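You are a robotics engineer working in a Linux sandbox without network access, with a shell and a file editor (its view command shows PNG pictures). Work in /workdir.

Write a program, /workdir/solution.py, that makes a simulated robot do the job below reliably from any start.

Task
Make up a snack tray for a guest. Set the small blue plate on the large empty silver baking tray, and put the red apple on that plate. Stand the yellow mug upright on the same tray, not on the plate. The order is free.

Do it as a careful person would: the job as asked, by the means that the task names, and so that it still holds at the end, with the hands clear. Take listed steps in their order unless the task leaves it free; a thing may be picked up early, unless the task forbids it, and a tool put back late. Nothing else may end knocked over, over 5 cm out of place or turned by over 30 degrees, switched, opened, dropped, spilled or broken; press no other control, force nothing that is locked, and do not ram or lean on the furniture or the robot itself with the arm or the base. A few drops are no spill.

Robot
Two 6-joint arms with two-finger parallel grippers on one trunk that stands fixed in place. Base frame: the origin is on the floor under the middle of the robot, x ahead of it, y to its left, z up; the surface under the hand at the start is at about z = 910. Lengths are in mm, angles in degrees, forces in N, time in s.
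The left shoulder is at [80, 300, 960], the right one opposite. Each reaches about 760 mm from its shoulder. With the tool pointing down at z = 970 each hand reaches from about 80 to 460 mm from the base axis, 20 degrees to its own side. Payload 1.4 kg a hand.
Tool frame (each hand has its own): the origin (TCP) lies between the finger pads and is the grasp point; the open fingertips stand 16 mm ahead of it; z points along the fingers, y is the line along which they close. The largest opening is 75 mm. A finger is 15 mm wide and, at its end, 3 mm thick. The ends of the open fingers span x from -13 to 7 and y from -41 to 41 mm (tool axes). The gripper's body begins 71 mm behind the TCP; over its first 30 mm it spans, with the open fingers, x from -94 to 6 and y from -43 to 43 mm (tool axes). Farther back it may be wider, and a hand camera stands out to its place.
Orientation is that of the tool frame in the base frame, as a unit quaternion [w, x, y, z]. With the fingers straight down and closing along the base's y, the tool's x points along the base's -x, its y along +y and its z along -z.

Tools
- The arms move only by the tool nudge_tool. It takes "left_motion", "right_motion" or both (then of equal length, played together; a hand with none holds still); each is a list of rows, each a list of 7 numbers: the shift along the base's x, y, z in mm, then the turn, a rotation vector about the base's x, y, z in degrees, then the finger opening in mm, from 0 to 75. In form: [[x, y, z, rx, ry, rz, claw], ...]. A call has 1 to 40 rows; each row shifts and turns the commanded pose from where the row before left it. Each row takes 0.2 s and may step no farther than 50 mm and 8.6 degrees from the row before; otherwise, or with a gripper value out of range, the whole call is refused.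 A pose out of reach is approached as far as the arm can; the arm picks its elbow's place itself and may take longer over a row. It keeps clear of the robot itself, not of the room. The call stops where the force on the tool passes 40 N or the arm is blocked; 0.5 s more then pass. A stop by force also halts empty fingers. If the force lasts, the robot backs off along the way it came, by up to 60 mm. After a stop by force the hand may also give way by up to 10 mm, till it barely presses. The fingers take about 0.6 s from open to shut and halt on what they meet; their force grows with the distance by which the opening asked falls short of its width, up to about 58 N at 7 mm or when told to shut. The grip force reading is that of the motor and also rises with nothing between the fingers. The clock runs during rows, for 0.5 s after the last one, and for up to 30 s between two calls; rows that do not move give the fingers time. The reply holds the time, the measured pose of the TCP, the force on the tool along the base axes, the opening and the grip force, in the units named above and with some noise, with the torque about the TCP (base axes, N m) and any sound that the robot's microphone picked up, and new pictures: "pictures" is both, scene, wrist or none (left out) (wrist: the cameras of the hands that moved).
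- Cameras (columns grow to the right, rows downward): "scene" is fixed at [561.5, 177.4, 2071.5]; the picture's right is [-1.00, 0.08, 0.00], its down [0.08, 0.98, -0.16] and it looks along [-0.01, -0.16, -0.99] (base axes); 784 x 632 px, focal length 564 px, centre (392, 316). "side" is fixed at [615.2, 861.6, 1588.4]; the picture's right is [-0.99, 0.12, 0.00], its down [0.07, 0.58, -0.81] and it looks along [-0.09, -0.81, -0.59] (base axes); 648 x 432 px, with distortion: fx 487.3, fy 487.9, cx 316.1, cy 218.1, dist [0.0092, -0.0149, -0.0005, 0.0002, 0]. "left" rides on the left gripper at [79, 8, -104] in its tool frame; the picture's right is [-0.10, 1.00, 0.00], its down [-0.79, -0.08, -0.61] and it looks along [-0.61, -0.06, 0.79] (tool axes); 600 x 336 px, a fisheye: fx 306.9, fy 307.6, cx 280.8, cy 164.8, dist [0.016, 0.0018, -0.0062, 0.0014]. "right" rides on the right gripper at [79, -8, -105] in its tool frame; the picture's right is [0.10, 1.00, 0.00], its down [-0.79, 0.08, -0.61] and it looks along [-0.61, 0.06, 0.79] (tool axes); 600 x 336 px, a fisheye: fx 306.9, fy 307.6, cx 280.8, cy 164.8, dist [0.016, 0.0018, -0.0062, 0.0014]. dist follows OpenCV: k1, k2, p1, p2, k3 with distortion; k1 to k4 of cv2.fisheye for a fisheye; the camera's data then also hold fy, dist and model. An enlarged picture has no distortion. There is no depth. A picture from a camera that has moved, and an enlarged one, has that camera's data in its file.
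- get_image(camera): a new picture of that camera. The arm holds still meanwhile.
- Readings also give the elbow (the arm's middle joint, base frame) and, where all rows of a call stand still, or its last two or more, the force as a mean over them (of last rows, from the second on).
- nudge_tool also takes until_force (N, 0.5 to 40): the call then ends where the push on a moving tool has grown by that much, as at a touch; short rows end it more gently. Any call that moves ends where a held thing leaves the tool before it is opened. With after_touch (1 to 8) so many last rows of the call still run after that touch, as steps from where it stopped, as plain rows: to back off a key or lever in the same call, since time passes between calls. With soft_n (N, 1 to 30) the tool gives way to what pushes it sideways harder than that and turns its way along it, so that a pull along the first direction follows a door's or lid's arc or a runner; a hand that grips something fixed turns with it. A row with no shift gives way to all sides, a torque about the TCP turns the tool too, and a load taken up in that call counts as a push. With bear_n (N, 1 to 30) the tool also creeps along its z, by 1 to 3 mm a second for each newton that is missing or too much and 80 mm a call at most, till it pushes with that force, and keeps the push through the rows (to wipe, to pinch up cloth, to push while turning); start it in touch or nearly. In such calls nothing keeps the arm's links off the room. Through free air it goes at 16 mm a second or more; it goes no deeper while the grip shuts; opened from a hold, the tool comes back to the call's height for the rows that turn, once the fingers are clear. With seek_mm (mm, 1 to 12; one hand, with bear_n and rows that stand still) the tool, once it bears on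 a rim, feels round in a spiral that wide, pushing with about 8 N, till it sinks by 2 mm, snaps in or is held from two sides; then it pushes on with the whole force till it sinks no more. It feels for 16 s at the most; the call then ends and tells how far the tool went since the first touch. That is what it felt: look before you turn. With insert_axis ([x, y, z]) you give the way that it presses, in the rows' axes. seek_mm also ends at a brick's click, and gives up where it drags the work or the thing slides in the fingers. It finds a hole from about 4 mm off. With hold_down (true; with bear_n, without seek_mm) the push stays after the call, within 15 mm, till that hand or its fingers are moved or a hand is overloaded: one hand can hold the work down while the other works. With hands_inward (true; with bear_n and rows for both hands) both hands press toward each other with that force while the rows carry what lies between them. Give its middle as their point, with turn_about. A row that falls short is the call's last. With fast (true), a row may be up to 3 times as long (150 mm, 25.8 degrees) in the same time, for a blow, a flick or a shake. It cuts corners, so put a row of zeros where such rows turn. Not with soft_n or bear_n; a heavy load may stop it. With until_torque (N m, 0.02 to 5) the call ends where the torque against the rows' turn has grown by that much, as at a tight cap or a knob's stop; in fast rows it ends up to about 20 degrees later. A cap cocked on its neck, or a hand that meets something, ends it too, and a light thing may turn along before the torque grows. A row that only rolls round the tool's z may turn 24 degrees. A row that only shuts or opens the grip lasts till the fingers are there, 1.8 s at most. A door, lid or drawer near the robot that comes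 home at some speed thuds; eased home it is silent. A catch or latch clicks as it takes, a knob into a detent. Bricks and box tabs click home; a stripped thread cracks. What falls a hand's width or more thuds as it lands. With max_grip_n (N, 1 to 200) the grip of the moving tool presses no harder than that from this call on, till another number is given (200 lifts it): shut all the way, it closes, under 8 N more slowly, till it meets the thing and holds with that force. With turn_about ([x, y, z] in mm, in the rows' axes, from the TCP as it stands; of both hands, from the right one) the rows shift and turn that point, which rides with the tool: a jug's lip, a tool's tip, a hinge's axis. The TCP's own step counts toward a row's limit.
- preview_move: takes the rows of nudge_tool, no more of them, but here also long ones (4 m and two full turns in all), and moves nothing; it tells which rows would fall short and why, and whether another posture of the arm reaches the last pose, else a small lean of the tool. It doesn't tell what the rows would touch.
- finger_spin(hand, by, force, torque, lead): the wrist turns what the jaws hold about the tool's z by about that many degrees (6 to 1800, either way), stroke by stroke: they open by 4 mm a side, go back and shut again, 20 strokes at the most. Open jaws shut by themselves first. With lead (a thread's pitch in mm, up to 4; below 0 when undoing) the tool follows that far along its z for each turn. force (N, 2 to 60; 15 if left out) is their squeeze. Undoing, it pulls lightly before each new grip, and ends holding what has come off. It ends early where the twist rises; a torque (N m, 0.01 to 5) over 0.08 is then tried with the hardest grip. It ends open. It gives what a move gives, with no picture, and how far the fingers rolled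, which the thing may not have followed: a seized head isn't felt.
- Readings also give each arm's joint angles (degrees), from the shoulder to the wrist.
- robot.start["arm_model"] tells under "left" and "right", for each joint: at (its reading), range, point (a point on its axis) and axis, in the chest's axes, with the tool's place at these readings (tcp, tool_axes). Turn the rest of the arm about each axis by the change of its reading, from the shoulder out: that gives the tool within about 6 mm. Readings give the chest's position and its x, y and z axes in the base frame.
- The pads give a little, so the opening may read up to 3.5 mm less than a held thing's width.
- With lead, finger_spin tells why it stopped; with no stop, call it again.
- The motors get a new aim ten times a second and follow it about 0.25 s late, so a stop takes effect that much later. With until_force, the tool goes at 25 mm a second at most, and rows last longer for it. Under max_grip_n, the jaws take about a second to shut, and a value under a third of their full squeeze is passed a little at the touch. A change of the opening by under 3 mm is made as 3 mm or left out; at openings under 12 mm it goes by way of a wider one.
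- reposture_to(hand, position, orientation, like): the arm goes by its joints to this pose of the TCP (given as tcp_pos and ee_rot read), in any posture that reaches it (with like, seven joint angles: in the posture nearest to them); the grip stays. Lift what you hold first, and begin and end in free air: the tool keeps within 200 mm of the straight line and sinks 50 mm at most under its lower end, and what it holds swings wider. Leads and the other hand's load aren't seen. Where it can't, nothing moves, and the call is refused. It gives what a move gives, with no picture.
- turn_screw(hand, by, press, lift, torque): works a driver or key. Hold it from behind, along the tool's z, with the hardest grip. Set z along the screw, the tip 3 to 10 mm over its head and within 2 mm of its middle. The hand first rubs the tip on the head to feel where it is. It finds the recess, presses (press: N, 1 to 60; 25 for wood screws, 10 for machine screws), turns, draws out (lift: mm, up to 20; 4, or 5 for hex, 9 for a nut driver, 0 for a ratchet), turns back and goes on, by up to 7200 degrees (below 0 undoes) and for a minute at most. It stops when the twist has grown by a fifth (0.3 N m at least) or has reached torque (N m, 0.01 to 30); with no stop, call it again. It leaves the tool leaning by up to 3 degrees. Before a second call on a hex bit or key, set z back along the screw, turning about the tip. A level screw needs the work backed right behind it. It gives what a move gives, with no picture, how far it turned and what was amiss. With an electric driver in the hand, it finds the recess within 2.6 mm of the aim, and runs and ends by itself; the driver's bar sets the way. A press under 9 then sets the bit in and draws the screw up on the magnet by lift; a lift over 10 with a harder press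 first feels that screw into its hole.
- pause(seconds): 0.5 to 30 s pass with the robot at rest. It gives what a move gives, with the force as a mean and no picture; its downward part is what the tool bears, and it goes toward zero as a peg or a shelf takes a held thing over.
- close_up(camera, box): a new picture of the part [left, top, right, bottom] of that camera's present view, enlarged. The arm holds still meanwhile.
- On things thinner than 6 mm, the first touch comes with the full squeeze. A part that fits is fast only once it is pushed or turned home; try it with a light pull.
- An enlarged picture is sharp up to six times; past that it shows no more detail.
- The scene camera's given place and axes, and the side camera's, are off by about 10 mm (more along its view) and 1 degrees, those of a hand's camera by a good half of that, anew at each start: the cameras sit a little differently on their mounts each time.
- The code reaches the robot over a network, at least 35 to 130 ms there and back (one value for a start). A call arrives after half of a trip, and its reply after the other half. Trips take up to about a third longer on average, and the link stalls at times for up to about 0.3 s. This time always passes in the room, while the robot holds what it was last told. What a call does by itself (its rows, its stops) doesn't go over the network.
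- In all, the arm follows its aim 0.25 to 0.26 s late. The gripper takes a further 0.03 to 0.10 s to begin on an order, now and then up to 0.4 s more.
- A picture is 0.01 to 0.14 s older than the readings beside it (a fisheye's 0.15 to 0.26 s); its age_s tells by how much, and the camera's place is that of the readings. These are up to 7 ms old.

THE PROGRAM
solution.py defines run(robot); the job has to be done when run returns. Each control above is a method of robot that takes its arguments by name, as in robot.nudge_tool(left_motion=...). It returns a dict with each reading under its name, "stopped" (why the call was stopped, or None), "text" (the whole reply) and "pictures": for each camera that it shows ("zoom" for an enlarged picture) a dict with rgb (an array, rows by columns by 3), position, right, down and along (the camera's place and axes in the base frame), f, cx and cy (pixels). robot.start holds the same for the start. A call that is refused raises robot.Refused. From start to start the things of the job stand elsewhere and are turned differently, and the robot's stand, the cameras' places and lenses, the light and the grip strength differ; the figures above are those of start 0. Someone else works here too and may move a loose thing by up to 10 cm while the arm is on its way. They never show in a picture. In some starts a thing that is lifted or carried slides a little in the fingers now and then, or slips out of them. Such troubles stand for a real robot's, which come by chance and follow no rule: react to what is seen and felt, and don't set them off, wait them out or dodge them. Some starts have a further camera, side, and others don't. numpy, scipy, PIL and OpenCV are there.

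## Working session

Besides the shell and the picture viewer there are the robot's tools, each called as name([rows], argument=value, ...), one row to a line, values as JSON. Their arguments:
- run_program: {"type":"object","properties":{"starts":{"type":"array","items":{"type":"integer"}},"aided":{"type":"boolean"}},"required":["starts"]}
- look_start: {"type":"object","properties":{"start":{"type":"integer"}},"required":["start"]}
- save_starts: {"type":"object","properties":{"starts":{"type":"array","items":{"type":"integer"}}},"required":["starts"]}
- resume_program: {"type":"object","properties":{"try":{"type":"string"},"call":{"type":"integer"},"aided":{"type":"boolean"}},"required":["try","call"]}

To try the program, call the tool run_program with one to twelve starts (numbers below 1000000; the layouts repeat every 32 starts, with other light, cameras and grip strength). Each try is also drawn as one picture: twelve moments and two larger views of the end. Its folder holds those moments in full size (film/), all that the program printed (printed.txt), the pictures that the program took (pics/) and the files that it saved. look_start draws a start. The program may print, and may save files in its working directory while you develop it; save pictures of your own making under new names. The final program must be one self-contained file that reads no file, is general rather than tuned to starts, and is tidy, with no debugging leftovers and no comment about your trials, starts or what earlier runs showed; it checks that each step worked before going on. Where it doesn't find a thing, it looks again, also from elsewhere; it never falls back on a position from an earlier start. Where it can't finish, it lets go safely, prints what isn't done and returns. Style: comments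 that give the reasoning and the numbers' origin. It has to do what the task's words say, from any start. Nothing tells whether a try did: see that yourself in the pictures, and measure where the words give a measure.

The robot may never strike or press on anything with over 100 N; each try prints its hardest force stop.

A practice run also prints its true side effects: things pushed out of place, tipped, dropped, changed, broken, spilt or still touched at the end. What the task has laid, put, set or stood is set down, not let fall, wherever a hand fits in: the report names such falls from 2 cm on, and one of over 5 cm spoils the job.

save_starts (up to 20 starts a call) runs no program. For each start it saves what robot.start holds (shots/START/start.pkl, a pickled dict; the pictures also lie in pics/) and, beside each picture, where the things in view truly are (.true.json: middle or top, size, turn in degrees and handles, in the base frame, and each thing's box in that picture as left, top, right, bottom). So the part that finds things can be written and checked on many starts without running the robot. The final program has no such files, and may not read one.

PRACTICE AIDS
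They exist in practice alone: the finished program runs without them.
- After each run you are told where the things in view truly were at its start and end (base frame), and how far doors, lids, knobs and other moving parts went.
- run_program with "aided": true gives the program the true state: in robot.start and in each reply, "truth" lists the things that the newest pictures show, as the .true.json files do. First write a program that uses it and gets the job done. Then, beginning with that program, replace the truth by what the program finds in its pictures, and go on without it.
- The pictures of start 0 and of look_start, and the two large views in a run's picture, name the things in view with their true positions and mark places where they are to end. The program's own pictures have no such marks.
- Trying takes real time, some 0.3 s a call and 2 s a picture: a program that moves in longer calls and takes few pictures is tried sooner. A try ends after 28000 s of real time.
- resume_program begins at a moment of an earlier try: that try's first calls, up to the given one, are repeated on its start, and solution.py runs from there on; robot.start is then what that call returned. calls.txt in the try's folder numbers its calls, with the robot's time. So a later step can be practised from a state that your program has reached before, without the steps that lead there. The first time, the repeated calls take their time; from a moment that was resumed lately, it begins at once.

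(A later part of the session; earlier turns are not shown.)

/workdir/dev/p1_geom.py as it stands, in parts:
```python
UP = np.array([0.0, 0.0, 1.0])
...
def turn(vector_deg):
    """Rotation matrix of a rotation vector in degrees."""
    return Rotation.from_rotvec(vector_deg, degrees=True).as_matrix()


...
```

```bash
cd /workdir; cat dev/p6_*.py
```

```text
# The opening on the way to a thing and from it: the plate's leaves its lower finger clear of the surface, the
# mug's leaves 17 mm to either side of its wall.
OPENINGS = {PLATE: 20.0, MUG: 40.0, APPLE: OPEN}
# Openings that mean a hold: the 5 to 7 mm of the crockery and the apple's 64 to 67, less what the pads give.
HELD_WIDTHS = {PLATE: (1.5, 12.0), MUG: (1.5, 16.0), APPLE: (30.0, 72.0)}
# Distances before the grasp at which the hand looks; at the last one the fingertips are just short of the thing.
LOOKS = {PLATE: (85, 40, 22), MUG: (80, 42), APPLE: (85, 48, 22)}
# Room left under a carried thing: about as much as it can sink in the grip before it leaves the fingers.
# With the tray's 18 mm rim that keeps it under the 50 mm from which a fall does harm.
HEADROOM = {PLATE: 22.0, MUG: 28.0, APPLE: 18.0}
STRETCH = 130.0     # a load is looked at again after this far at most
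# (radius, height) rings of what may come to be each thing's lower side; the first is the ring it stands on.
UNDERSIDES = {PLATE: [(45, 0), (60, 8), (75, 16)], APPLE: APPLE_PROFILE, MUG: [(37, 0), (40, 45)]}


class Table:
    """What stands on the worktop, as one camera sees it."""

    def __init__(self, tray, things, clutter=(), floor=TOP):
        self.tray, self.things, self.clutter, self.floor = tray, things, np.reshape(clutter, (-1, 4)), floor

    def shifted(self, offset):
        """The same as a camera sees it that finds everything so much farther on."""
        return Table(self.tray.shifted(offset), {s: t.shifted(offset) for s, t in self.things.items()},
                     self.clutter + [offset[0], offset[1], 0, offset[2]], self.floor + offset[2])

    def without(self, shape):
        return Table(self.tray, {s: t for s, t in self.things.items() if s is not shape}, self.clutter, self.floor)

    def depth(self, points):
        """How far points lie inside the tray's outer edge."""
        return tray_depth((points - self.tray.foot) @ self.tray.R)

    def cylinders(self):
        """Upright cylinders (x, y, radius, top) that hold everything but the tray."""
        rows = [(*t.foot[:2], s.radius, t.foot[2] + s.surface[:, 2].max()) for s, t in self.things.items()]
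        if MUG in self.things:
            mug = self.things[MUG]
            rows += [(*(mug.foot + r * mug.R[:, 0])[:2], 10.0, mug.foot[2] + HANDLE[0, 1] + 6) for r in (52, 67)]
        return np.concatenate([np.reshape(rows, (-1, 4)), self.clutter])

    def gap(self, points, slack=0.0):
        """Distance from each point to the nearest thing, the tray's rim or the worktop (taken `slack` lower)."""

        def to_block(beside, above):
            return np.hypot(np.maximum(beside, 0), np.maximum(above, 0)) + np.minimum(np.maximum(beside, above), 0)

        flat = points.reshape(-1, 3)
        depth, height = self.depth(flat), flat[:, 2] - self.floor
        gap = np.minimum(to_block(np.maximum(-depth, depth - TRAY_WALL), height - TRAY_SIZE[2]), height + slack)
        if PLATE in self.things:        # a dish, so that fingers may reach into it
            plate = self.things[PLATE].foot
            out = apart(flat, plate)
            top = plate[2] + np.interp(out, [UNDERSIDES[PLATE][0][0], PLATE.radius], [PLATE_FLOOR, 19])
            gap = np.minimum(gap, to_block(out - PLATE.radius, flat[:, 2] - top))
        for x, y, radius, top in self.without(PLATE).cylinders():
            near = np.flatnonzero((flat[:, 2] < top + 100) & (np.abs(flat[:, 1] - y) < radius + 100))
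            beside = np.hypot(flat[near, 0] - x, flat[near, 1] - y) - radius
            gap[near] = np.minimum(gap[near], to_block(beside, flat[near, 2] - top))
        return gap.reshape(points.shape[:-1])


class Load:
    """A thing in the hand: its foot and orientation in the tool frame."""

    def __init__(self, thing, p, R):
        self.shape, self.foot, self.axes = thing.shape, R.T @ (thing.foot - p), R.T @ thing.R

    def at(self, p, R):
        """Where the thing is with the tool at this pose."""
        return Sighting(self.shape, p + R @ self.foot, R @ self.axes)

    def underside(self):
        """Points (tool frame) that would touch first when it is carried."""
        ring = heading(np.arange(0, 360, 20.0))
        points = np.concatenate([r * ring + h * UP for r, h in UNDERSIDES[self.shape]])
        if self.shape is MUG:
            points = np.concatenate([points, [(r + 5, 0, h - 5) for r, h in HANDLE[3:]]])
        return self.foot + points @ self.axes.T


def shortfall(value, wanted):
    """Cost of having less than a wanted margin: 0 with all of it, 1 with none, steeply more below none."""
    return (np.maximum(wanted - value, 0) / wanted) ** 2 + 2.0 * np.maximum(-value, 0)


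def clearance(arm, p, R, width, table, slack=0.0):
    """For each tool pose, the least distance from the hand and arm to anything on the worktop."""
    middles, radii = hand_balls(width, arm.sign)
    hand = p[:, None] + middles @ R.transpose(0, 2, 1)
    elbow, pitch, _ = arm.linkage.joints(arm.linkage.solve(p, R)[0])
    # The elbow's housing stands 65 mm out from its axis; the forearm tapers from it to 40.
    forearm = elbow[:, None] + np.linspace(0, 1, 7)[:, None] * (pitch - elbow)[:, None]
    return np.minimum((table.gap(hand, slack) - radii).min(1),
                      (table.gap(forearm) - [65, 50, 40, 40, 40, 40, 40]).min(1))


def cheapest(arm, shape, p, R, way, cost, table, wanted, keep):
    """Adds to each pose's cost its want of reach and of clearance, there and along `way`; sorts by the sum.

    The room of 14 degrees or 28 mm is for what a closer look may still change. Only the `keep` best poses by
    reach are tested for clearance. At the plate one fingertip has to come within 2 mm of the surface.
    """
    stations = [p + t * way for t in (0.0, 0.33, 0.66, 1.0)]
    room = arm.linkage.solve(p, R)[1]
    cost = cost + 2 * shortfall(room, 14) + 3 * shortfall(room, 6) + shortfall(arm.linkage.solve(stations[-1], R)[1], 6)
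    order = np.argsort(cost)[:keep]
    slack = 12.0 if shape is PLATE else 0.0
    gap = np.min([clearance(arm, s[order], R[order], OPENINGS[shape], table, slack) for s in stations], axis=0)
    cost = cost[order] + 3 * shortfall(gap, wanted)
    return order[np.argsort(cost)], np.sort(cost)


class Grasp:
    """A way to take a thing: the tool's pose and way back out, relative to the thing's foot and upright.

    up: the direction in the thing that is to point upward when it is set down.
    """

    def __init__(self, offset, R, way, up, cost):
        self.offset, self.R, self.way, self.up, self.cost = offset, R, way, up, cost

    def pose(self, thing, back=0.0):
        """Tool pose `back` mm before the grasp. A thing that stands flat shows the hand which way is truly up."""
        return thing.foot + thing.lean @ (self.offset + back * self.way), thing.lean @ self.R


def way_out(shape, R):
    """Direction in which the hand leaves a thing: back along the fingers, from the mug's rim more upward."""
    return unit(UP - R[..., 2]) if shape is MUG else -R[..., 2]


def view_cost(thing, cameras, table, in_vain):
    """Cost of looking at a thing from these places; in_vain: the directions from which that has failed.

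    Before the apple the camera hangs low. What stands between them hides a part of its outline, and the rest then
    seems to belong to a smaller, farther one.
    """
    middle = thing.foot + thing.shape.middle
    cost = np.zeros(len(cameras))
    for direction in in_vain:       # 0.3 is 17 degrees
        cost += np.exp(-(np.linalg.norm(unit(cameras - middle) - direction, axis=1) / 0.3) ** 2)
    if thing.shape is APPLE:
        t = np.array([0.35, 0.5, 0.65, 0.8])
        sight = cameras[:, None] + t[:, None] * (middle - cameras)[:, None]
        cost += 1.5 * np.clip(1 - table.gap(sight, slack=50) / (t * APPLE.radius), 0, 1).max(1)
    return cost


def righting(arm, stem, R, berth, table):
    """For each tool orientation R at a lying apple: the direction in it to set upright at `berth`, and the cost.

    The hand comes down at another tilt than it lifted with, and so turns the apple by some 45 degrees. With its
    stem within 25 degrees of upright the apple rocks onto its foot; else the next attempt has less to do.
    """
    swing, tilt, roll = combinations(np.arange(-56, 57, 14.0), np.arange(0, 58, 3.0), np.arange(-30, 31, 10.0))
    puts = tool_axes(bearing(berth - arm.linkage.foot) + swing, tilt, roll)
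    order, cost = cheapest(arm, APPLE, berth + 32 * UP + 4 * puts[..., 0], puts, 50 * way_out(APPLE, puts),
                           (swing / 110) ** 2, table, 14, keep=len(puts))
    firsts = np.unique((100 * tilt + roll)[order], return_index=True)[1]
    ups = puts[order[firsts], 2]        # the upright in the tool frame, for each tilt and roll at its best swing
    left = angle_between((stem @ R)[:, None], ups)
    cost = cost[firsts] + np.interp(left, [12, 25], [0, 1.5]) + left / 30
    return np.einsum("nij,nj->ni", R, ups[cost.argmin(1)]), cost.min(1)


def grasps(arm, thing, table, in_vain=(), berth=None):
    """Ways to take a thing, the best first; of those that hold it alike only the best.

    berth: where a lying apple is to be set down upright.
    """
    ahead = bearing(thing.foot - arm.linkage.foot)
    shape = thing.shape
    if shape is PLATE:
        # The rim is a cone that slopes by 30 degrees: one finger goes under it at that slope, 18 mm deep and
        # 5 mm below it. The pads' middle is 5 mm off the TCP, and a rim that is held off its middle rolls.
        yaw, tilt, roll = combinations(ahead + np.arange(-70, 71, 7.0), [60.0], [-90.0, 90.0])
        R = tool_axes(yaw, tilt, roll)
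        across = R[..., 1] * np.sign(R[:, 2:, 1])
        offset = -75 * heading(yaw) + 17 * UP + 3 * R[..., 2] + (OPENINGS[PLATE] / 2 - 5) * across + 5 * R[..., 0]
        # The camera is best on the robot's inner side, where nothing tall stands.
        cost, kind = ((yaw - ahead) / 70) ** 2 + 0.3 * (R[:, 1, 0] * arm.sign > 0), roll
    elif shape is MUG:
        # The mug is wider than the fingers open, so they pinch its wall where it runs along their tilt, with the
        # tips 24 mm below the rim. The inner finger's edges then meet the rim evenly on both sides.
        yaw, tilt, side = combinations(ahead + np.arange(-70, 71, 10.0), np.arange(10, 59, 4.0), [-1.0, 1.0])
        R = tool_axes(yaw, tilt, 0 * yaw)
        middle = 24 * (np.tan(np.radians(45 - tilt)) - np.tan(np.radians(tilt))) / 2
        offset = 38 * heading(yaw + 90 * side) + (92 - 24) * UP - 0.7 * middle[:, None] * heading(yaw) - 15 * R[..., 2]
        from_handle = np.abs(wrap(yaw + 90 * side - bearing(thing.R[:, 0])))
        cost = ((yaw - ahead) / 100) ** 2 + ((tilt - 20) / 30) ** 2 + shortfall(from_handle - 35, 40)
        kind = 2 * tilt + side
    else:
        # The apple is 64 to 67 mm wide and the fingers open 75: the pads go round its middle. At full stretch the
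        # fingertips, 15 mm ahead of the TCP, do; a roll then swings the camera out from under the hand.
        choices = np.arange(-60, 61, 10.0), np.arange(22, 77, 3.0), np.arange(-50, 51, 5.0), [-3.0, 3.0, 7.0, 10.0]
        if berth is not None:       # to turn it, the hand may also come from the side or from straight above
            choices = np.arange(-90, 91, 15.0), np.arange(2, 75, 4.0), np.arange(-48, 49, 16.0), [0.0, 10.0]
        yaw, tilt, roll, short = combinations(ahead + choices[0], *choices[1:])
        R = tool_axes(yaw, tilt, roll)
        offset = 32 * UP + np.interp(short, [-3, 12], [6, -3])[:, None] * R[..., 0] - short[:, None] * R[..., 2]
        cost = ((yaw - ahead) / 120) ** 2 + ((tilt - 25) / 80) ** 2 + (roll / 90) ** 2 + ((short + 3) / 14) ** 2
        kind = tilt
    way = way_out(shape, R)
    # Up to 7 degrees, a lean is the error of the arm's readings, which the worktop shares.
    lean = thing.lean if thing.tilt > 7 else np.eye(3)
    p, back, others = thing.foot + offset @ lean.T, LOOKS[shape][0] * way, table.without(shape)
    cost = cost + view_cost(thing, p + back + lean @ R @ CAMERA, others, in_vain)
    up, turning = (np.tile(UP, (len(R), 1)), 0) if berth is None else righting(arm, thing.stem, R, berth, others)
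    order, cost = cheapest(arm, shape, p, lean @ R, back, cost + turning, others, 14, keep=2000)
    firsts = np.sort(np.unique(kind[order], return_index=True)[1])
    return [Grasp(offset[n], R[n], way[n], up[n], cost[k]) for k, n in zip(firsts, order[firsts])]


def tray_spots(table, least_depth):
    """Places on the tray's floor, 10 mm apart, at least so far inside its outer edge."""
    x, y = combinations(np.arange(-190, 191, 10.0), np.arange(-130, 131, 10.0))
    spots = table.tray.foot + np.column_stack([x, y, np.full(x.size, TRAY_FLOOR)]) @ table.tray.R.T
    return spots[table.depth(spots) >= least_depth]


def mug_spot_cost(table, spots, plates, shoulder, apple_follows):
    """Cost of the mug at each spot (columns) with the plate at each of its places (rows).

    It should have 30 mm to the plate and to the tray's wall, twice what the aim may be off. Beyond 470 mm from
    the shoulder the hand can't stay steep enough for a firm pinch.
    """
    beside = apart(spots, plates[:, None]) - PLATE.radius - MUG.radius
    cost = (2 * shortfall(beside - 6, 30) + 2 * shortfall(table.depth(spots) - TRAY_WALL - MUG.radius - 4, 26)
            + (np.maximum(apart(spots, shoulder) - 470, 0) / 150) ** 2)
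    if apple_follows:
        # The hand that brings the apple lies low over the 220 mm behind it, on the way and most of all at the plate.
        hindrance = 0
        for t in (0.0, 0.25, 0.5):
            apples = (plates + t * (table.things[APPLE].foot - plates))[:, None]
            toward = unit((shoulder - apples) * [1, 1, 0])
            along = np.clip(((spots - apples) * toward).sum(-1), 0, 220)
            aside = apart(spots, apples + along[..., None] * toward)
            hindrance = np.maximum(hindrance, (1 - t) * (np.maximum(110 - aside, 0) / 110) ** 2)
        cost = cost + hindrance * (1 + (apart(plates, shoulder) / 600) ** 6)[:, None]
    return cost


def spots_for(shape, table, shoulder, apple_follows):
    """Places where a thing may be set down, and their costs; shoulder: that of the arm for the mug and apple."""
    if shape is APPLE:
        # The plate's floor is flat for 45 mm round its middle, so the apple may stand a little toward the arm.
        plate = table.things[PLATE].foot
        off = np.array([0.0, 8.0, 16.0])
        return plate + PLATE_FLOOR * UP + off[:, None] * unit((shoulder - plate) * [1, 1, 0]), (off / 22) ** 2
    mug_spots = tray_spots(table, TRAY_WALL + MUG.radius + 6)
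    if shape is MUG:
        plate = table.things[PLATE].foot if PLATE in table.things else table.tray.foot
        spots, cost = mug_spots, mug_spot_cost(table, mug_spots, plate[None], shoulder, apple_follows)[0]
    else:
        # The plate has to leave a good spot for the mug, and to lie where the apple can easily be brought.
        spots = tray_spots(table, PLATE.radius + 14)
        cost = (1.5 * shortfall(table.depth(spots) - PLATE.radius - 10, 30)
                + (np.maximum(apart(spots, shoulder) - 560, 0) / 100) ** 2
                + mug_spot_cost(table, mug_spots, spots, shoulder, apple_follows).min(1))
    for x, y, radius, _ in table.without(shape).without(PLATE).cylinders():
        cost = cost + 2 * shortfall(apart(spots, np.array([x, y, 0])) - radius - shape.radius - 5, 20)
    best = np.argsort(cost)[:40]
    return spots[best], cost[best]


def placing(arm, load, spots, spot_cost, table, last=None):
    """The best tool pose at which the load stands on one of the spots, and its cost; last: the pose chosen before."""
    shape = load.shape
    # The tool's orientation with the load upright and the hand facing along the base's x. At the plate the fingers
    # point that way; else they may be too steep to tell, but close across it.
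    upright = load.axes.T
    upright = turn([0, 0, -bearing(upright[:, 2]) if shape is PLATE else 90 - bearing(upright[:, 1])]) @ upright
    # Leaning the load (its far side down) lifts the hand off the tray's rim; it rocks flat as it is let go.
    # The mug may have a drink in it, so its lean costs most; the apple's costs little where it can't leave the dish.
    in_dish = PLATE in table.things and apart(spots[0], table.things[PLATE].foot) < PLATE.radius
    leans, banks, tolerated = {PLATE: ([0.0, 3, 6, 9, 12], [0.0], 14), MUG: ([-12.0, -6, 0, 6, 12], [0.0], 6),
                               APPLE: (np.arange(-18, 25, 6.0), np.arange(-24, 25, 12.0), 18 if in_dish else 6)}[shape]
    spot, swing, lean, bank = combinations(np.arange(len(spots)), np.arange(-70, 71, 7.0), leans, banks)
    yaw = bearing((spots[spot] - arm.linkage.foot).T) + swing
    R = turn(yaw[:, None] * UP) @ turn(np.column_stack([bank, lean, 0 * lean])) @ upright
    slant = np.hypot(lean, bank)
    p = spots[spot] + UNDERSIDES[shape][0][0] * np.sin(np.radians(slant))[:, None] * UP - R @ load.foot
    cost = spot_cost[spot] + (swing / 110) ** 2 + (slant / tolerated) ** 2
    if last is not None:        # small changes of the picture shouldn't send the hand to and fro
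        cost = cost + np.minimum(apart(p, last[0]) / 100 + np.linalg.norm(R - last[1], axis=(1, 2)) / 2, 0.6)
    if shape is MUG:
        handle = spots[spot] + (HANDLE[:, 0].max() + 5) * R @ load.axes[:, 0]
        cost = cost + shortfall(table.depth(handle) + 15, 35)
        for x, y, radius, _ in table.cylinders():
            cost = cost + shortfall(apart(handle, np.array([x, y, 0])) - radius - 5, 20)
    order, cost = cheapest(arm, shape, p, R, 50 * way_out(shape, R), cost, table, 8 if shape is PLATE else 14, keep=600)
    return (p[order[0]], R[order[0]]), cost[0]


def at_level(arm, pose, z):
    """A pose brought to height z, or the nearest to that within reach."""
    return arm.linkage.nearest(np.append(pose[0][:2], z), pose[1])


def route(arm, goal, table):
    """The lowest way of an empty hand to a pose that clears the things on the worktop: up, across and down."""
    best = (-np.inf, None)
    for level in max(arm.p[2], goal[0][2]) + np.arange(0, 120, 10.0):
        a, b = at_level(arm, arm.pose, level), at_level(arm, goal, level)
        path = line(arm.pose, a, 35) + arm.by_joints(a, b, 45) + line(b, goal, 30)
        p, R = stacked([arm.pose] + path)
        # The 28 mm cover the cameras' error and the arm's straying; near its ends a way can't be clearer than they are.
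        spare = clearance(arm, p, R, max(arm.width, arm.opening), table) - 28
        excused = np.minimum(*(min(spare[k], 0) - 2 + 0.25 * np.linalg.norm(p - p[k], axis=1) for k in (0, -1)))
        worst = (spare - np.minimum(excused, 0)).min()
        if worst >= 0:
            return path
        if worst > best[0] + 1:
            best = (worst, path)
    return best[1]


def stretch(arm, load, goal, table):
    """The next part of a load's way to over `goal`, as low as it can be: poses, and whether it is the last part.

    It runs straight, so that the load stays upright, but bends aside where that saves lifting it over something.
    """
    parts = np.ceil(max(apart(arm.p, goal[0]), 1.0) / STRETCH)
    p, R = between(arm.pose, goal, 1 / parts)
    lowest = goal[0][2] + 16 + (BOARD if load.shape is PLATE else 0)        # the plate comes off the board
    options = []
    for aside in (0.0,) if parts == 1 else (0.0, -20.0, 20.0, -40.0, 40.0, -60.0, 60.0):
        end = (arm.p + turn(aside * UP) @ (p - arm.p), R)
        for level in lowest + np.arange(0, 150, 4.0):
            a, b = at_level(arm, arm.pose, level), at_level(arm, end, level)
            across = [a] + line(a, b, 22)
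            ps, Rs = stacked(across)
            # 10 mm to all sides, and the rest of the headroom below.
            sunk = ps[:, None] + load.underside() @ Rs.transpose(0, 2, 1) - (HEADROOM[load.shape] - 10) * UP
            if table.gap(sunk).min() >= 10 and clearance(arm, ps, Rs, arm.width, table).min() >= 14:
                break
        # A load that gives way in the grip would brush light things off, so it rather passes 30 mm beside them.
        beside = apart((ps + Rs @ load.foot)[1:, None], table.clutter[:, :3]) - load.shape.radius - table.clutter[:, 2]
        trouble = max(level - goal[0][2] - 45, 0) + 1.5 * np.clip(30 - beside.min(initial=30), 0, 40)
        options.append((trouble + 0.5 * apart(b[0], goal[0]), line(arm.pose, a, 16) + across))
        if trouble <= 5 and aside == 0:
            break
    return min(options, key=lambda option: option[0])[1], parts == 1
```

```bash
cd /workdir; sed -n 1,260p dev/p7_*.py
```

```text
FLAT = [10, 10, 0, 0, 0, 0]     # freedom of a thing that stands on a known level


def identify(view, shape, table, least=0.5):
    """Finds a thing anywhere on the worktop and stands it on what bears it: worktop, board, tray or plate."""
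    places, freedom, from_hand = grid(*AREA, TOP), FLAT, view.model == "fisheye"
    if from_hand:
        # That camera looks low and is some degrees off, so the thing's size has to tell how far away it is.
        # At 600 mm the apple is only 33 pixels wide, and farther things are left to the other hand.
        places, freedom = places[apart(places, view.position) < 600], [15, 15, 15, 0, 0, 0]
    thing = find(view, shape, places, freedom, least=least)
    if thing is None:
        return None
    z = TOP
    round_it = view.project(thing.foot + (shape.radius + 12) * heading(np.arange(0, 360, 15.0)))
    if shape is APPLE and PLATE in table.things and apart(thing.foot, table.things[PLATE].foot) < 60:
        z = table.things[PLATE].foot[2] + PLATE_FLOOR
    elif table.depth(thing.foot) > 0:
        z += TRAY_FLOOR
    elif is_dark(view, np.median(sample(view.light, round_it))):
        z += BOARD
    if not from_hand:
        thing = fit_outline(view, Sighting(shape, view.on_level(view.project(thing.foot), z), thing.R), FLAT, (4, 3))
    if shape is MUG:
        thing = turned_to_handle(view, thing)
    return thing.shifted((z - thing.foot[2]) * UP)


def locate(view, expected, within, lean):
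    """A thing as a hand's camera sees it, up to `within` mm and about `lean` degrees from as expected, or None."""
    # An error of some degrees in the arm's readings makes the worktop seem up to 25 mm off its height.
    places = np.concatenate([grid(expected.foot - within, expected.foot + within, expected.foot[2] + dz)
                             for dz in (-24, -12, 0, 12)])
    if expected.shape is APPLE:
        return find_apple(view, expected, places)
    if within <= 30:
        seen = fit_outline(view, expected, [8, 8, 8, lean, lean, 0], (8, 5, 4, 3, 3))
        if seen.matched >= 0.6 and seen.visible >= 0.3:
            return seen
    return find(view, expected.shape, places, [12, 12, 12, lean, lean, 0], expected.R)


def locate_held(view, held, p, R):
    """A held thing as the hand's camera sees it, or None: it can only turn about the grip or slide down the pads."""
    down = unit(R[2, 1] * R[:, 1] - UP)
    fits = [fit_outline(view, held.shifted(slide * down), [2, 2, 2, 5, 5, 0], (8, 5, 4, 3, 3), pivot=p)
            for slide in (0, 10, 20)]
    # Glare and the mug's stripes give edges too, so a slide has to fit clearly better, and any fit well.
    best = max(fits, key=lambda fit: fit.matched + 0.15 * (fit is fits[0]))
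    return best if best.matched >= 0.75 else None


class Job:
    """Surveys the worktop, and takes one thing after the other to its place until none is missing."""

    def __init__(self, robot):
        self.robot = robot
        self.arms = [Arm(robot, "left"), Arm(robot, "right")]
        self.rises = {}             # by how much each fixed camera stands higher than stated
        self.table = None           # as the scene camera sees it
        self.offsets = []           # every measure so far of where a hand finds a thing, less where that camera does
        self.unmeasured = set(self.arms)    # the arms that have no such measure of their own yet
        self.in_vain = []           # every look of a hand that failed: at which place, and from which direction
        self.mug_first = False      # whether the mug has to go before the apple
        self.origins = {}           # where each thing was first seen
        self.berth = None           # where the apple is to be set down first, if it has to be turned

    # ---- Looking

    def overview(self, camera="scene"):
        """A picture of a fixed camera. The tray's known size tells once how high that camera really is."""
        view = View(self.robot.get_image(camera=camera)["pictures"][camera])
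        if camera not in self.rises:
            tray = find_tray(view, 6)
            if tray is not None:
                self.rises[camera] = TOP - tray.foot[2]
        view.position[2] += self.rises.get(camera, 0.0)
        return view

    def views(self):
        """Pictures of the worktop from ever more places; swinging an arm also uncovers what it may have hidden."""
        yield self.overview()
        if "side" in self.robot.start["pictures"]:
            yield self.overview("side")
        for arm in self.arms:
            for swing in (0, -30, 60):
                self.park(arm, swing)
                yield self.overview()
                view = arm.look()
                view.position -= arm.offset
                yield view
            self.park(arm)

    def survey(self):
        """Finds the tray and the three things afresh; what one picture doesn't show is sought in the next."""
        table = None
        for view in self.views():
            tray = None if view.model == "fisheye" else find_tray(view)
            if table is None and tray is not None:
                table, first = Table(tray, {}), view
            elif tray is not None:
                view.position += table.tray.foot - tray.foot        # the cameras are to agree on the tray
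            if table is None:
                continue
            for shape in (PLATE, MUG, APPLE):
                if shape not in table.things:
                    # The later pictures are slanted and show more of the room, so they have to fit better,
                    # though from the side the mug's stripes and handle break a third of its outline.
                    thing = identify(view, shape, table, 0.5 if view is first else 0.58 if shape is MUG else 0.7)
                    if thing is not None:
                        table.things[shape] = thing
                        self.origins.setdefault(shape, thing.foot)
            if len(table.things) == 3:
                break
        if table is None:
            raise Trouble("the tray is not to be seen")
        self.table = Table(table.tray, table.things, find_clutter(first, table.things))
        for arm in self.arms:
            self.park(arm)
        if APPLE in table.things:
            table.things[APPLE].stem = self.stem(table.things[APPLE])

    def stem(self, apple):
        """Which way the apple's stem points. The scene camera shows it 35 pixels wide, so the picture is enlarged."""
        view, middle = View(self.robot.start["pictures"]["scene"]), apple.foot + APPLE.middle
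        view.position[2] += self.rises.get("scene", 0.0)
        centre, half = view.project(middle), 55 * view.pixels_per_mm(middle)
        box = np.concatenate([centre - half, centre + half]).astype(int).tolist()
        try:
            zoom = View(self.robot.close_up(camera="scene", box=box)["pictures"]["zoom"])
        except self.robot.Refused:      # the apple is at the picture's edge
            return UP
        zoom.position = view.position
        return find_stem(zoom, apple)

    def refresh(self, held=None):
        """Notes what has been moved, with an arm in the way: what is hidden is taken to stand where it stood."""
        view, table = self.overview(), self.table
        tray = find_tray(view)

        def better(new, old):
            return new.matched > fit_outline(view, old, [2, 2, 0, 0, 0, 0.5], (4,)).matched + 0.15

        # A hidden part shifts a fit by a few millimetres, so only more than 12 count as a move; 100 is the most.
        if tray is not None:
            rim = tray.foot + TRAY.surface @ tray.R.T
            if table.depth(rim).min() < -12 and better(tray, table.tray):
                table.tray = tray
        for shape, old in table.without(held).things.items():
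            thing = identify(view, shape, table)
            if thing is not None and 12 < apart(thing.foot, old.foot) < 120 and better(thing, old):
                table.things[shape], thing.stem = thing, old.stem
        return view

    def seen_by(self, arm):
        """The worktop in the terms of this arm's readings."""
        return self.table.shifted(arm.offset)

    def agrees(self, arm, seen):
        """Takes a hand's sighting as the measure of that arm's offset, unless the thing may have been moved unseen.

        Most of an offset is the scene camera's error, so it is alike for both arms and all places to some 20 mm.
        One that is unlike all earlier ones is believed only when a second attempt gives it again.
        """
        offset = seen.foot - self.table.things[seen.shape].foot
        believed = not self.offsets or apart(np.array(self.offsets), offset).min() < 30
        self.offsets.append(offset)
        if believed:
            self.measured(arm, offset)
        return believed

    def measured(self, arm, offset):
        """Sets an arm's offset. Its level part also serves the other arm, until that has measured its own."""
        self.unmeasured.discard(arm)
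        for other in self.unmeasured:
            other.offset = offset * [1, 1, 0]
        arm.offset = offset

    def lose_sight(self, arm, shape):
        """Ends an attempt after a failed look. If the thing hasn't been moved, the next one comes from elsewhere."""
        middle = self.table.things[shape].foot + shape.middle
        self.in_vain.append((middle, unit(arm.p + arm.R @ CAMERA - arm.offset - middle)))
        raise Trouble(f"the {shape.name} is not seen where it was")

    def missing(self):
        """The things that are not yet where they belong; each must be clear of any rim by a few millimetres."""
        if self.table is None:
            return [PLATE, APPLE, MUG]
        plate, apple, mug = (self.table.things.get(shape) for shape in (PLATE, APPLE, MUG))
        done = {
            PLATE: plate is not None and self.table.depth(plate.foot) > PLATE.radius + 7,
            APPLE: apple is not None and plate is not None and apart(apple.foot, plate.foot) < 45,
            # The mug is only recognised by its round, open mouth, so one that is found stands upright.
            MUG: mug is not None and self.table.depth(mug.foot) > MUG.radius + TRAY_WALL - 3
            and (plate is None or apart(mug.foot, plate.foot) > PLATE.radius + MUG.radius + 2),
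        }
        return [shape for shape, ok in done.items() if not ok]

    # ---- Planning

    def arms_for(self, shape):
        """Both arms, the one nearer to the thing first."""
        return sorted(self.arms, key=lambda arm: apart(arm.linkage.foot, self.table.things[shape].foot))

    def berth_for_apple(self):
        """A place at which to stand a lying apple up, or None if there is no need or no place.

        The plate is too far off: only about 400 mm from a shoulder can the hand be both steep and flat. Between
        the places where the mug and the apple first stood there is sure to be worktop.
        """
        if APPLE not in self.table.things or not self.table.things[APPLE].lies or MUG not in self.origins:
            return None
        spots = np.linspace(self.origins[MUG], self.origins[APPLE], 20)
        away = np.min([apart(spots, arm.linkage.foot) for arm in self.arms], axis=0)
        room = self.table.without(APPLE).gap(spots + 10 * UP, slack=100) - APPLE.radius
        return spots[np.argmin(((away - 400) / 80) ** 2 + 2 * shortfall(room, 50))]

    def spots(self, arm, shape, table):
        """Places for a thing, and their costs. The plate's has to suit the arm that brings the other two."""
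        if shape is APPLE and self.berth is not None:
            return (self.berth + arm.offset)[None], np.zeros(1)
        others = [other for other in (APPLE, MUG) if other in self.table.things]
        if shape is PLATE and others:
            arm = self.arms_for(others[0])[0]
        return spots_for(shape, table, arm.linkage.foot, self.mug_first)

    def plan(self, arm, thing, table):
        """The grasp that is best for taking a thing and setting it down, and the cost of both."""
        others = table.without(thing.shape)
        spots = self.spots(arm, thing.shape, others)
        foot = self.table.things[thing.shape].foot
        in_vain = [direction for place, direction in self.in_vain if apart(place, foot) < 12]
        best = (None, np.inf)
        berth = spots[0][0] if thing.shape is APPLE and self.berth is not None else None
        for grasp in grasps(arm, thing, table, in_vain, berth):
            if grasp.cost < best[1]:
                load = Load(thing.turned(grasp.up), *grasp.pose(thing))
                cost = grasp.cost + placing(arm, load, *spots, others)[1]
                best = min(best, (grasp, cost), key=lambda option: option[1])
        return best

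    def next_thing(self, todo):
        """The plate comes first, then the apple, unless the mug is in the way of taking, turning or carrying it."""
        self.mug_first = False
        if APPLE in todo and MUG in todo:
            arm = self.arms_for(APPLE)[0]
            table = self.seen_by(arm)
            apple, goal = table.things[APPLE], table.tray if PLATE in todo else table.things[PLATE]
            table = table.without(APPLE)
            grasp = grasps(arm, apple, table.without(MUG))[0]
            p, R = grasp.pose(apple)
            swing = bearing(goal.foot - arm.linkage.foot) - bearing(apple.foot - arm.linkage.foot)
            path = (line(grasp.pose(apple, LOOKS[APPLE][0]), (p, R), 20)
                    + line((p + 25 * UP, R), (p + goal.foot - apple.foot + 25 * UP, turn(swing * UP) @ R), 20))
            hindered, free = (clearance(arm, *stacked(path), OPEN, t) for t in (table, table.without(MUG)))
            self.mug_first = self.berth is not None or bool(np.any(hindered < np.minimum(free, 20)))
        return PLATE if PLATE in todo else MUG if self.mug_first else todo[0]
```

```bash
cd /workdir; sed -n 261,480p dev/p7_*.py; cat dev/x_dev.py; cat dev/t_carry2.py
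```

```text
    def choose_arm(self, shape):
        """The arm on the thing's side, or the other one if that is much better placed; and its grasp."""
        options = []
        for arm in self.arms_for(shape):
            table = self.seen_by(arm)
            options.append((arm, *self.plan(arm, table.things[shape], table)))
            if options[-1][2] < 4:      # from about 4 on, some margin is wholly used up
                break
        return min(options, key=lambda option: option[2])[:2]

    # ---- Moving

    def park(self, arm, swing=30):
        """Folds an arm back behind the worktop's edge, swung outward, with its camera facing the worktop."""
        goal = arm.linkage.pose([swing * arm.sign, -35, 112, 70, 0, 0])
        if np.linalg.norm(arm.p - goal[0]) > 25:
            arm.follow(route(arm, goal, self.seen_by(arm)) if self.table else arm.by_joints(arm.pose, goal, 45))

    def prepare(self):
        """Parks both arms, and on the way finds out where their cameras sit."""
        for arm in self.arms:
            # A hand may begin below the worktop's edge: it goes straight up, to over the mug's height.
            arm.follow(line(arm.pose, (np.append(arm.p[:2], max(arm.p[2], TOP + 105)), arm.R), 35))
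            views = [View(self.robot.start["pictures"][arm.side]), arm.picture()]
            for swing in (30, 0, -20):      # the dark fingers need a light background in some of the pictures
                self.park(arm, swing)
                views.append(arm.picture())
                if arm.calibrate(views) > 0.4:
                    break
            self.park(arm)

    def approach(self, arm, shape, grasp):
        """Brings the hand before a thing; returns where its camera sees it."""
        table = self.seen_by(arm)
        arm.opening = OPENINGS[shape]
        p, R = grasp.pose(table.things[shape], LOOKS[shape][0])
        arm.follow(route(arm, at_level(arm, (p, R), p[2] + 20), table))     # higher: the arm's error isn't known yet
        self.refresh()
        expected = self.seen_by(arm).things[shape]
        # A thing that lies across the tray's rim leans by up to 14 degrees.
        seen = locate(arm.look(), expected, 70, 8 if abs(table.depth(expected.foot)) < shape.radius else 2.5)
        if seen is None or not self.agrees(arm, seen):
            self.lose_sight(arm, shape)
        return seen

    def line_up(self, arm, seen):
        """Plans the grasp anew for a thing as the hand sees it, and goes to where that grasp begins."""
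        table = self.seen_by(arm)
        grasp = self.plan(arm, seen, table)[0]
        arm.follow(route(arm, arm.linkage.nearest(*grasp.pose(seen, LOOKS[seen.shape][0])), table))
        return grasp

    def pick(self, arm, shape, grasp):
        """Takes a thing and lifts it a little; returns how it lies in the hand."""
        seen = self.approach(arm, shape, grasp)
        grasp = self.line_up(arm, seen)
        for back in LOOKS[shape]:
            arm.settle(*grasp.pose(seen, back), within=4 if back > 60 else 1.5)
            last, seen = seen, locate(arm.look(), seen, 24, 2.5)
            if seen is None or apart(seen.foot, last.foot) > 18:      # twice what two looks differ by
                self.lose_sight(arm, shape)
            # The first look may be 10 mm off, which at full stretch can call for another grasp.
            if back == LOOKS[shape][0] and arm.linkage.solve(*grasp.pose(seen))[1] < 4:
                grasp = self.line_up(arm, seen)
            if arm.linkage.solve(*grasp.pose(seen))[1] < -4:    # so far short, the fingers would only push it away
                raise Trouble(f"the {shape.name} is out of reach")
        self.agrees(arm, seen)
        arm.settle(*grasp.pose(seen, LOOKS[shape][-1]))
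        arm.settle(*grasp.pose(seen), step=12, tries=2)
        load = Load(seen.turned(grasp.up), *arm.pose)
        # Crockery is held off its middle and needs the full grip; 30 N is twenty times the apple's weight.
        arm.grip(0.0, max_grip_n=30 if shape is APPLE else 200)
        if not self.holds(arm, shape):
            raise Trouble(f"the {shape.name} was missed")
        arm.relax()
        arm.settle(arm.p + 25 * UP, arm.R, within=4, step=15, tries=4)
        return self.check_load(arm, load)

    def holds(self, arm, shape):
        """Whether the thing is in the fingers. Where its loss ends a move, they haven't yet had the time to shut."""
        lost = "left the tool" in (arm.reply["stopped"] or "")
        return arm.opening == 0 and not lost and HELD_WIDTHS[shape][0] < arm.width < HELD_WIDTHS[shape][1]

    def check_load(self, arm, load):
        """Makes sure that the load is still held; returns how it lies now.

        The fingers hide too much of the apple to tell, but it is round and can only lie between them.
        """
        seen = None if load.shape is APPLE else locate_held(arm.look(), load.at(*arm.pose), *arm.pose)
        if not self.holds(arm, load.shape):
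            raise Trouble(f"the {load.shape.name} has slipped out")
        return load if seen is None else Load(seen, *arm.pose)

    def take_bearings(self, arm, load):
        """Near the tray, notes what has been moved, and measures the arm's offset there if the load is in sight."""
        held = load.at(*arm.pose)
        foot = held.foot - arm.offset
        # The hand hides much of the load; a third of its outline still places it to 5 mm.
        seen = find(self.refresh(load.shape), load.shape, grid(foot - 70, foot + 70, foot[2]), FLAT, held.R, 0.35)
        if seen is not None and (seen.matched > 0.5 or apart(seen.foot, foot) < 25):
            self.measured(arm, held.foot - seen.foot)
            self.offsets.append(arm.offset)

    def deliver(self, arm, load):
        """Carries a load to its place, choosing that anew after every look, and sets it down."""
        goal, arrived = None, False
        for _ in range(12):
            table = self.seen_by(arm).without(load.shape)
            goal = placing(arm, load, *self.spots(arm, load.shape, table), table, goal)[0]
            if arrived and apart(arm.p, goal[0]) < 25 and np.linalg.norm(turn_between(arm.R, goal[1])) < 12:
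                break
            path, arrived = stretch(arm, load, goal, table)
            arm.follow(path)
            load = self.check_load(arm, load)
            if apart(arm.p, goal[0]) < 1.2 * STRETCH:
                self.take_bearings(arm, load)
        else:
            raise Trouble(f"the {load.shape.name} can't be brought to its place")
        arm.settle(*at_level(arm, goal, arm.p[2]), within=3)
        arm.settle(*at_level(arm, goal, goal[0][2] + 22), within=3)
        self.lower(arm, *goal)
        self.table.things[load.shape] = load.at(*arm.pose).shifted(-arm.offset)
        self.let_go(arm, load.shape)

    def lower(self, arm, p, R):
        """Goes down in steps of 6 mm until the load stands; p: where that is expected.

        The force readings are too rough for these light things, but the soft arm stays behind its command when
        they touch. Friction alone can hold it for two steps, so well above p it takes four to be sure.
        """
        heights, stalled = [arm.p[2]], 0
        while stalled < (2 if arm.p[2] < p[2] + 14 else 4):
            if len(heights) > 30:
                raise Trouble("nothing was felt under the load")
            arm.follow([at_level(arm, (p, R), heights[0] - 6 * len(heights))], learn=False)
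            stalled = stalled + 1 if heights[-1] - arm.p[2] < 1.8 else 0
            heights.append(arm.p[2])
        arm.relax()

    def let_go(self, arm, shape):
        """Opens the hand and draws it back."""
        arm.grip(OPENINGS[shape])
        way = way_out(shape, arm.R)
        if shape is PLATE:      # flatter at first, so that the lower finger doesn't lift the rim
            arm.follow(line(arm.pose, (arm.p + 24 * unit(way * [1, 1, 0.75]), arm.R), 10))
        arm.follow(line(arm.pose, (arm.p + 60 * way, arm.R), 15))

    def recover(self, arm, shape):
        """After a trouble, sets down what the hand may still hold and takes the arm out of the way."""
        for step in (lambda: self.holds(arm, shape) and self.lower(arm, arm.p - 60 * UP, arm.R),
                     lambda: self.let_go(arm, shape), lambda: self.park(arm)):
            try:
                step()
            except Trouble as trouble:
                print("While backing off:", trouble)

    def work(self):
        """Goes on until nothing is missing, or nothing more can be done about it."""
        self.prepare()
        # Seven attempts allow for a thing being moved, missed and dropped; turning the apple has its own six.
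        attempts, turns = {PLATE: 7, APPLE: 7, MUG: 7}, 6
        # Crockery that has slipped out may lean on a rim, which doesn't show from above, so it is set down anew
        # wherever it lies. The apple rolls to rest by itself, though not always on its foot.
        dropped = set()
        while True:
            self.survey()
            if not self.missing():      # it has to last: an apple that is still rolling shows in a second look
                self.robot.pause(seconds=2)
                self.survey()
            missing = self.missing()
            self.berth = self.berth_for_apple() if turns > 0 else None
            amiss = {*missing, *dropped} | ({APPLE} if self.berth is not None else set())
            todo = [shape for shape in attempts if attempts[shape] and shape in amiss and shape in self.table.things]
            if APPLE in todo and PLATE in missing and PLATE not in todo:        # it needs the plate in place
                todo.remove(APPLE)
            if not todo:
                return
            shape = self.next_thing(todo)
            if shape is APPLE and self.berth is not None:
                turns -= 1
            else:
                attempts[shape] -= 1
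            if shape is PLATE and APPLE not in missing:     # the apple rides along, so it is no obstacle
                del self.table.things[APPLE]
                self.mug_first = False
            arm, grasp = self.choose_arm(shape)
            try:
                self.deliver(arm, self.pick(arm, shape, grasp))
                dropped.discard(shape)
                self.park(arm)
            except Trouble as trouble:
                print("Looking again:", trouble)
                if shape is not APPLE and arm.opening == 0 and not self.holds(arm, shape):
                    dropped.add(shape)
                self.recover(arm, shape)


def run(robot):
    """Does the job and prints how it stands at the end."""
    job = Job(robot)
    try:
        job.work()
    except Trouble as trouble:      # only comes from looking and parking, with empty hands
        print("Giving up:", trouble)
    places = {PLATE: "the plate is not on the tray", APPLE: "the apple is not on the plate",
              MUG: "the mug does not stand on the tray"}
    missing = [places[shape] for shape in job.missing()]
    if job.table is not None and any(thing.lies for thing in job.table.things.values()):
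        missing.append("the apple lies on its side")
    print("Not done: " + "; ".join(missing) + "." if missing else "The snack tray is made up.")


# ---- development hooks ----
import pickle, time as _time
np.set_printoptions(precision=1, suppress=True, linewidth=170)
LF=open('log.txt','w'); LOG=[]; NV=[0]; TRUTH={}; NOW=[0]
def log(*a): print(f'{NOW[0]:.0f}',*a,file=LF,flush=True)
NAMES={'plate':'small plate','mug':'mug','apple':'eating apple','tray':'baking tray'}
def tr(shape):
    t=TRUTH.get(NAMES[shape.name])
    return '' if not t else f"T{np.array(t['centre'])-(18*heading(t['yaw']) if shape is MUG else 0)} tilt{t['tilt']} yaw{t['yaw']:.0f}"
def snap(view,tag,*fits):
    im=view.rgb[...,::-1].copy()
    for fit in fits:
        if fit is None: continue
        pts,_=fit.shape.edges(view,fit.foot,fit.R,50)
        if fit.shape is MUG: pts=np.concatenate([pts,[(r,0,h) for r,h in HANDLE]])
        for u in view.project(fit.foot+pts@fit.R.T):
            if np.all(np.abs(u)<5000): cv2.circle(im,tuple(u.round().astype(int).tolist()),1,(0,255,0),-1)
    cv2.imwrite(f'v{NV[0]:02d}_{tag}.jpg',im); NV[0]+=1
def wrapm(cls,name,after=None,before=None):
    old=getattr(cls,name)
    def new(*a,**k):
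        if before: before(*a,**k)
        r=old(*a,**k)
        if after: after(r,*a,**k)
        return r
    setattr(cls,name,new)
def _rd(r,arm,reply):
    NOW[0]=reply['time_s']
    for t in reply.get('truth',[]): TRUTH[t['name']]=t
    extra=[l for l in reply['text'].split('\n') if any(w in l for w in ('sound','stopped','reach','heard'))and not l.startswith('truth')]
    if extra: log('   TEXT',extra)
wrapm(Arm,'_read',_rd)
wrapm(Arm,'calibrate',lambda r,a,v: log('cal',a.side,round(r,2),a.mount[0]))
LAST={}
def _look(v,a): LAST['arm']=a
wrapm(Arm,'look',_look)
def _scene(v,job,camera='scene'):
    LAST['scene']=v
    if camera!='scene': log('SIDE VIEW')
wrapm(Job,'overview',_scene)
_locate,_locate_held=locate,locate_held
def locate(v,exp,*a): return _logged(_locate,v,exp,*a)
def locate_held(v,exp,*a): return _logged(_locate_held,v,exp,*a)
def _logged(f,v,exp,*a):
    r=f(v,exp,*a); arm=LAST['arm']; snap(v,exp.shape.name,r)
    LOG.append(dict(n=NV[0]-1,shape=exp.shape.name,pic=arm.reply['pictures'][arm.side],position=v.position,axes=v.axes,hidden=v.hidden.copy(),p=arm.p,R=arm.R,width=arm.width,opening=arm.opening,foot=exp.foot,footR=exp.R,args=a,truth=dict(TRUTH),res=None if r is None else (r.foot,r.R,r.matched,r.visible)))
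    if r is None: log(f' v{NV[0]-1} locate',exp.shape.name,'NONE',tr(exp.shape))
    else: log(f' v{NV[0]-1} locate',exp.shape.name,r.foot,'d',r.foot-exp.foot,'up',r.R[:2,2]*57.3,f'm{r.matched:.2f} v{r.visible:.2f}','tool',arm.R.T@(r.foot+r.R@r.shape.middle-arm.p),f'w{arm.width}',tr(exp.shape))
    return r
def desc(t): return ' '.join([f'tray {t.tray.foot} {bearing(t.tray.R[:,0]):.0f} m{t.tray.matched:.2f}',*[f'| {s.name} {x.foot} m{x.matched:.2f}'+(f' h{bearing(x.R[:,0]):.0f}' if s is MUG else '') for s,x in t.things.items()]])
def _sv(r,job,*a,**k):
    t=job.table; snap(LAST['scene'],'scene',t.tray,*t.things.values())
    log(f'v{NV[0]-1} SURVEY',desc(t),'clutter',len(t.clutter))
wrapm(Job,'survey',_sv)
def _rf(r,job,*a):
    if desc(job.table)!=LAST['desc']:
        snap(r,'refresh',job.table.tray,*job.table.things.values()); log(f'v{NV[0]-1} CHANGED',desc(job.table))
wrapm(Job,'refresh',_rf,lambda job,*a: LAST.update(desc=desc(job.table)))
wrapm(Job,'agrees',lambda r,job,arm,seen: log('   offset',arm.offset,'' if r else 'DISAGREES'))
wrapm(Job,'take_bearings',lambda r,job,arm,*a: log('   bearings',arm.offset))
def tiltof(R): return np.degrees(np.arccos(-R[2,2])).round()
wrapm(Job,'plan',lambda g,job,arm,th,*a: log('PLAN',arm.side,th.shape.name,'mug_first',job.mug_first,'cost',round(g[0].cost,2),round(g[1],2),'tilt',tiltof(g[0].R),'yaw',round(bearing(g[0].R[:,2])),'y',g[0].R[:,1]))
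wrapm(Arm,'settle',lambda r,a,p,R,**k: np.linalg.norm(a.p-p)>3.5 and log('   settle',p,'err',a.p-p,turn_between(R,a.R),'sag',a.sag))
wrapm(Arm,'grip',lambda r,a,o,**k: log('   grip',o,a.width,a.reply[a.side+'_finger_force'],a.p))
DOWN=[]
def _fol(r,a,poses,learn=True):
    if not learn: DOWN.append(round(float(a.p[2]),1))
    elif len(poses)>6: log('   move',len(poses),'to',poses[-1][0],'tilt',tiltof(a.R),'err',a.p-poses[-1][0],'zmax',max(x[0][2] for x in poses).round())
wrapm(Arm,'follow',_fol)
wrapm(Job,'lower',lambda r,*a: (log('     down',DOWN),DOWN.clear()),lambda job,arm,p,R: log('  LOWER to',p,'tilt',tiltof(R),'yaw',round(bearing(R[:,2]))))
_init=Trouble.__init__
def _ti(self,*a): _init(self,*a); log('TROUBLE',*a)
Trouble.__init__=_ti
_run=run
def run(robot):
    try: _run(robot)
    finally: pickle.dump(LOG,open('log.pkl','wb'))
wrapm(Job,'recover',lambda r,job,arm,shape: log('recovered',tr(shape)),lambda job,arm,shape: log('recover at',arm.p,arm.width,tr(shape)))
_Load=Load.__init__
def _li(self,thing,p,R):
    _Load(self,thing,p,R)
    if thing.shape is APPLE: log('   apple in tool',self.foot+self.axes@APPLE.middle) if LAST.get('picking') and not LAST.get('planning') else None
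Load.__init__=_li
wrapm(Job,'pick',lambda *a: LAST.update(picking=False),lambda *a: LAST.update(picking=True))
wrapm(Job,'plan',lambda *a: LAST.update(planning=False),lambda *a: LAST.update(planning=True))
wrapm(Job,'stem',lambda r,job,a: log('   stem',f'{angle_between(UP,r):.0f}/{bearing(r):.0f}',tr(APPLE)))
wrapm(Job,'berth_for_apple',lambda r,job: r is not None and log('   BERTH',r))
def _hold(r,arm,reply):
    t=TRUTH.get('eating apple')
    if getattr(arm,'opening',75)==0 and arm.width>30 and t and 'truth' in reply: log('     hold',arm.width,reply[arm.side+'_finger_force'],arm.R.T@(np.array(t['centre'])-arm.p),t['tilt'],'tooltilt',tiltof(arm.R))
wrapm(Arm,'_read',_hold)
exec(open('dev/t_plan.py').read().split('def one(')[0])
def one(a):
    s,d=a
    rb=Rb(); rb.start=pickle.load(open(f'shots/{s}/start.pkl','rb')); job=Job(rb); job.table=table=table_of(s)
    b=table.clutter[-1]; b[3]=956; board=b[:3]-[85,135,0]
    if d is not None: table.things[PLATE].foot=table.things[PLATE].foot+100*heading(d)
    f=table.things[PLATE].foot
    if apart(f,b[:3])<112 or np.any(np.abs(f-board)[:2]>[105,165]): return None
    job.next_thing([PLATE,APPLE,MUG]); shape=PLATE
    arm,g=job.choose_arm(shape); th=table.things[shape]; others=table.without(shape)
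    p,R=g.pose(th); load=Load(th,p,R)
    goal,c=placing(arm,load,*job.spots(arm,shape,others),others)
    arm.p,arm.R=p+25*UP,R; arm.width=4; feet=[]
    for k in range(12):
        path,last=stretch(arm,load,goal,others); arm.p,arm.R=path[-1]; feet+=[load.at(*x).foot for x in path]
        if last: break
    feet=np.array(feet); rel=feet-board
    tea=np.hypot(np.maximum(190-rel[:,0],0),np.maximum(rel[:,1]-110,0)).min()-75
    return s,d,int(feet[:,2].max()-910),int(apart(feet,b[:3]).min()-75-33),int(tea),k+1,int(rel[:,0].min())
if __name__=='__main__':
    import multiprocessing as mp
    with mp.Pool(2) as P: out=[o for o in P.map(one,[(s,d) for s in range(32) for d in (None,s*45%360,(s*45+135)%360,300+s%3*30)]) if o]
    a=np.array([o[2:] for o in out]); print(len(out),'cases; height>52:',(a[:,0]>52).sum(),'biscuit<10:',(a[:,1]<10).sum(),'tea<20:',(a[:,2]<20).sum(),'stretches',np.bincount(a[:,3]),'xmin',a[:,4].min())
    print([o for o in out if o[2]>52 or o[3]<10 or o[4]<20][:24])
```

```bash
cd /workdir; python3 - <<'E'
s=open('dev/p6_plan.py').read()
old='''        end = (arm.p + turn(aside * UP) @ (p - arm.p), R)
'''
new='''        end = (arm.p + turn(aside * UP) @ (p - arm.p), R)
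        if end[0][0] > max(arm.p[0], goal[0][0]) + 10:      # farther back stand things that no survey maps
            continue
'''
assert old in s
open('dev/p6_plan.py','w').write(s.replace(old,new))
E
time python3 dev/t_carry2.py
```

```text
93 cases; height>52: 0 biscuit<10: 0 tea<20: 0 stretches [ 0  0  0 10 51 29  3] xmin -101
[]
real	0m51.710s
user	1m36.561s
sys	0m4.201s
```

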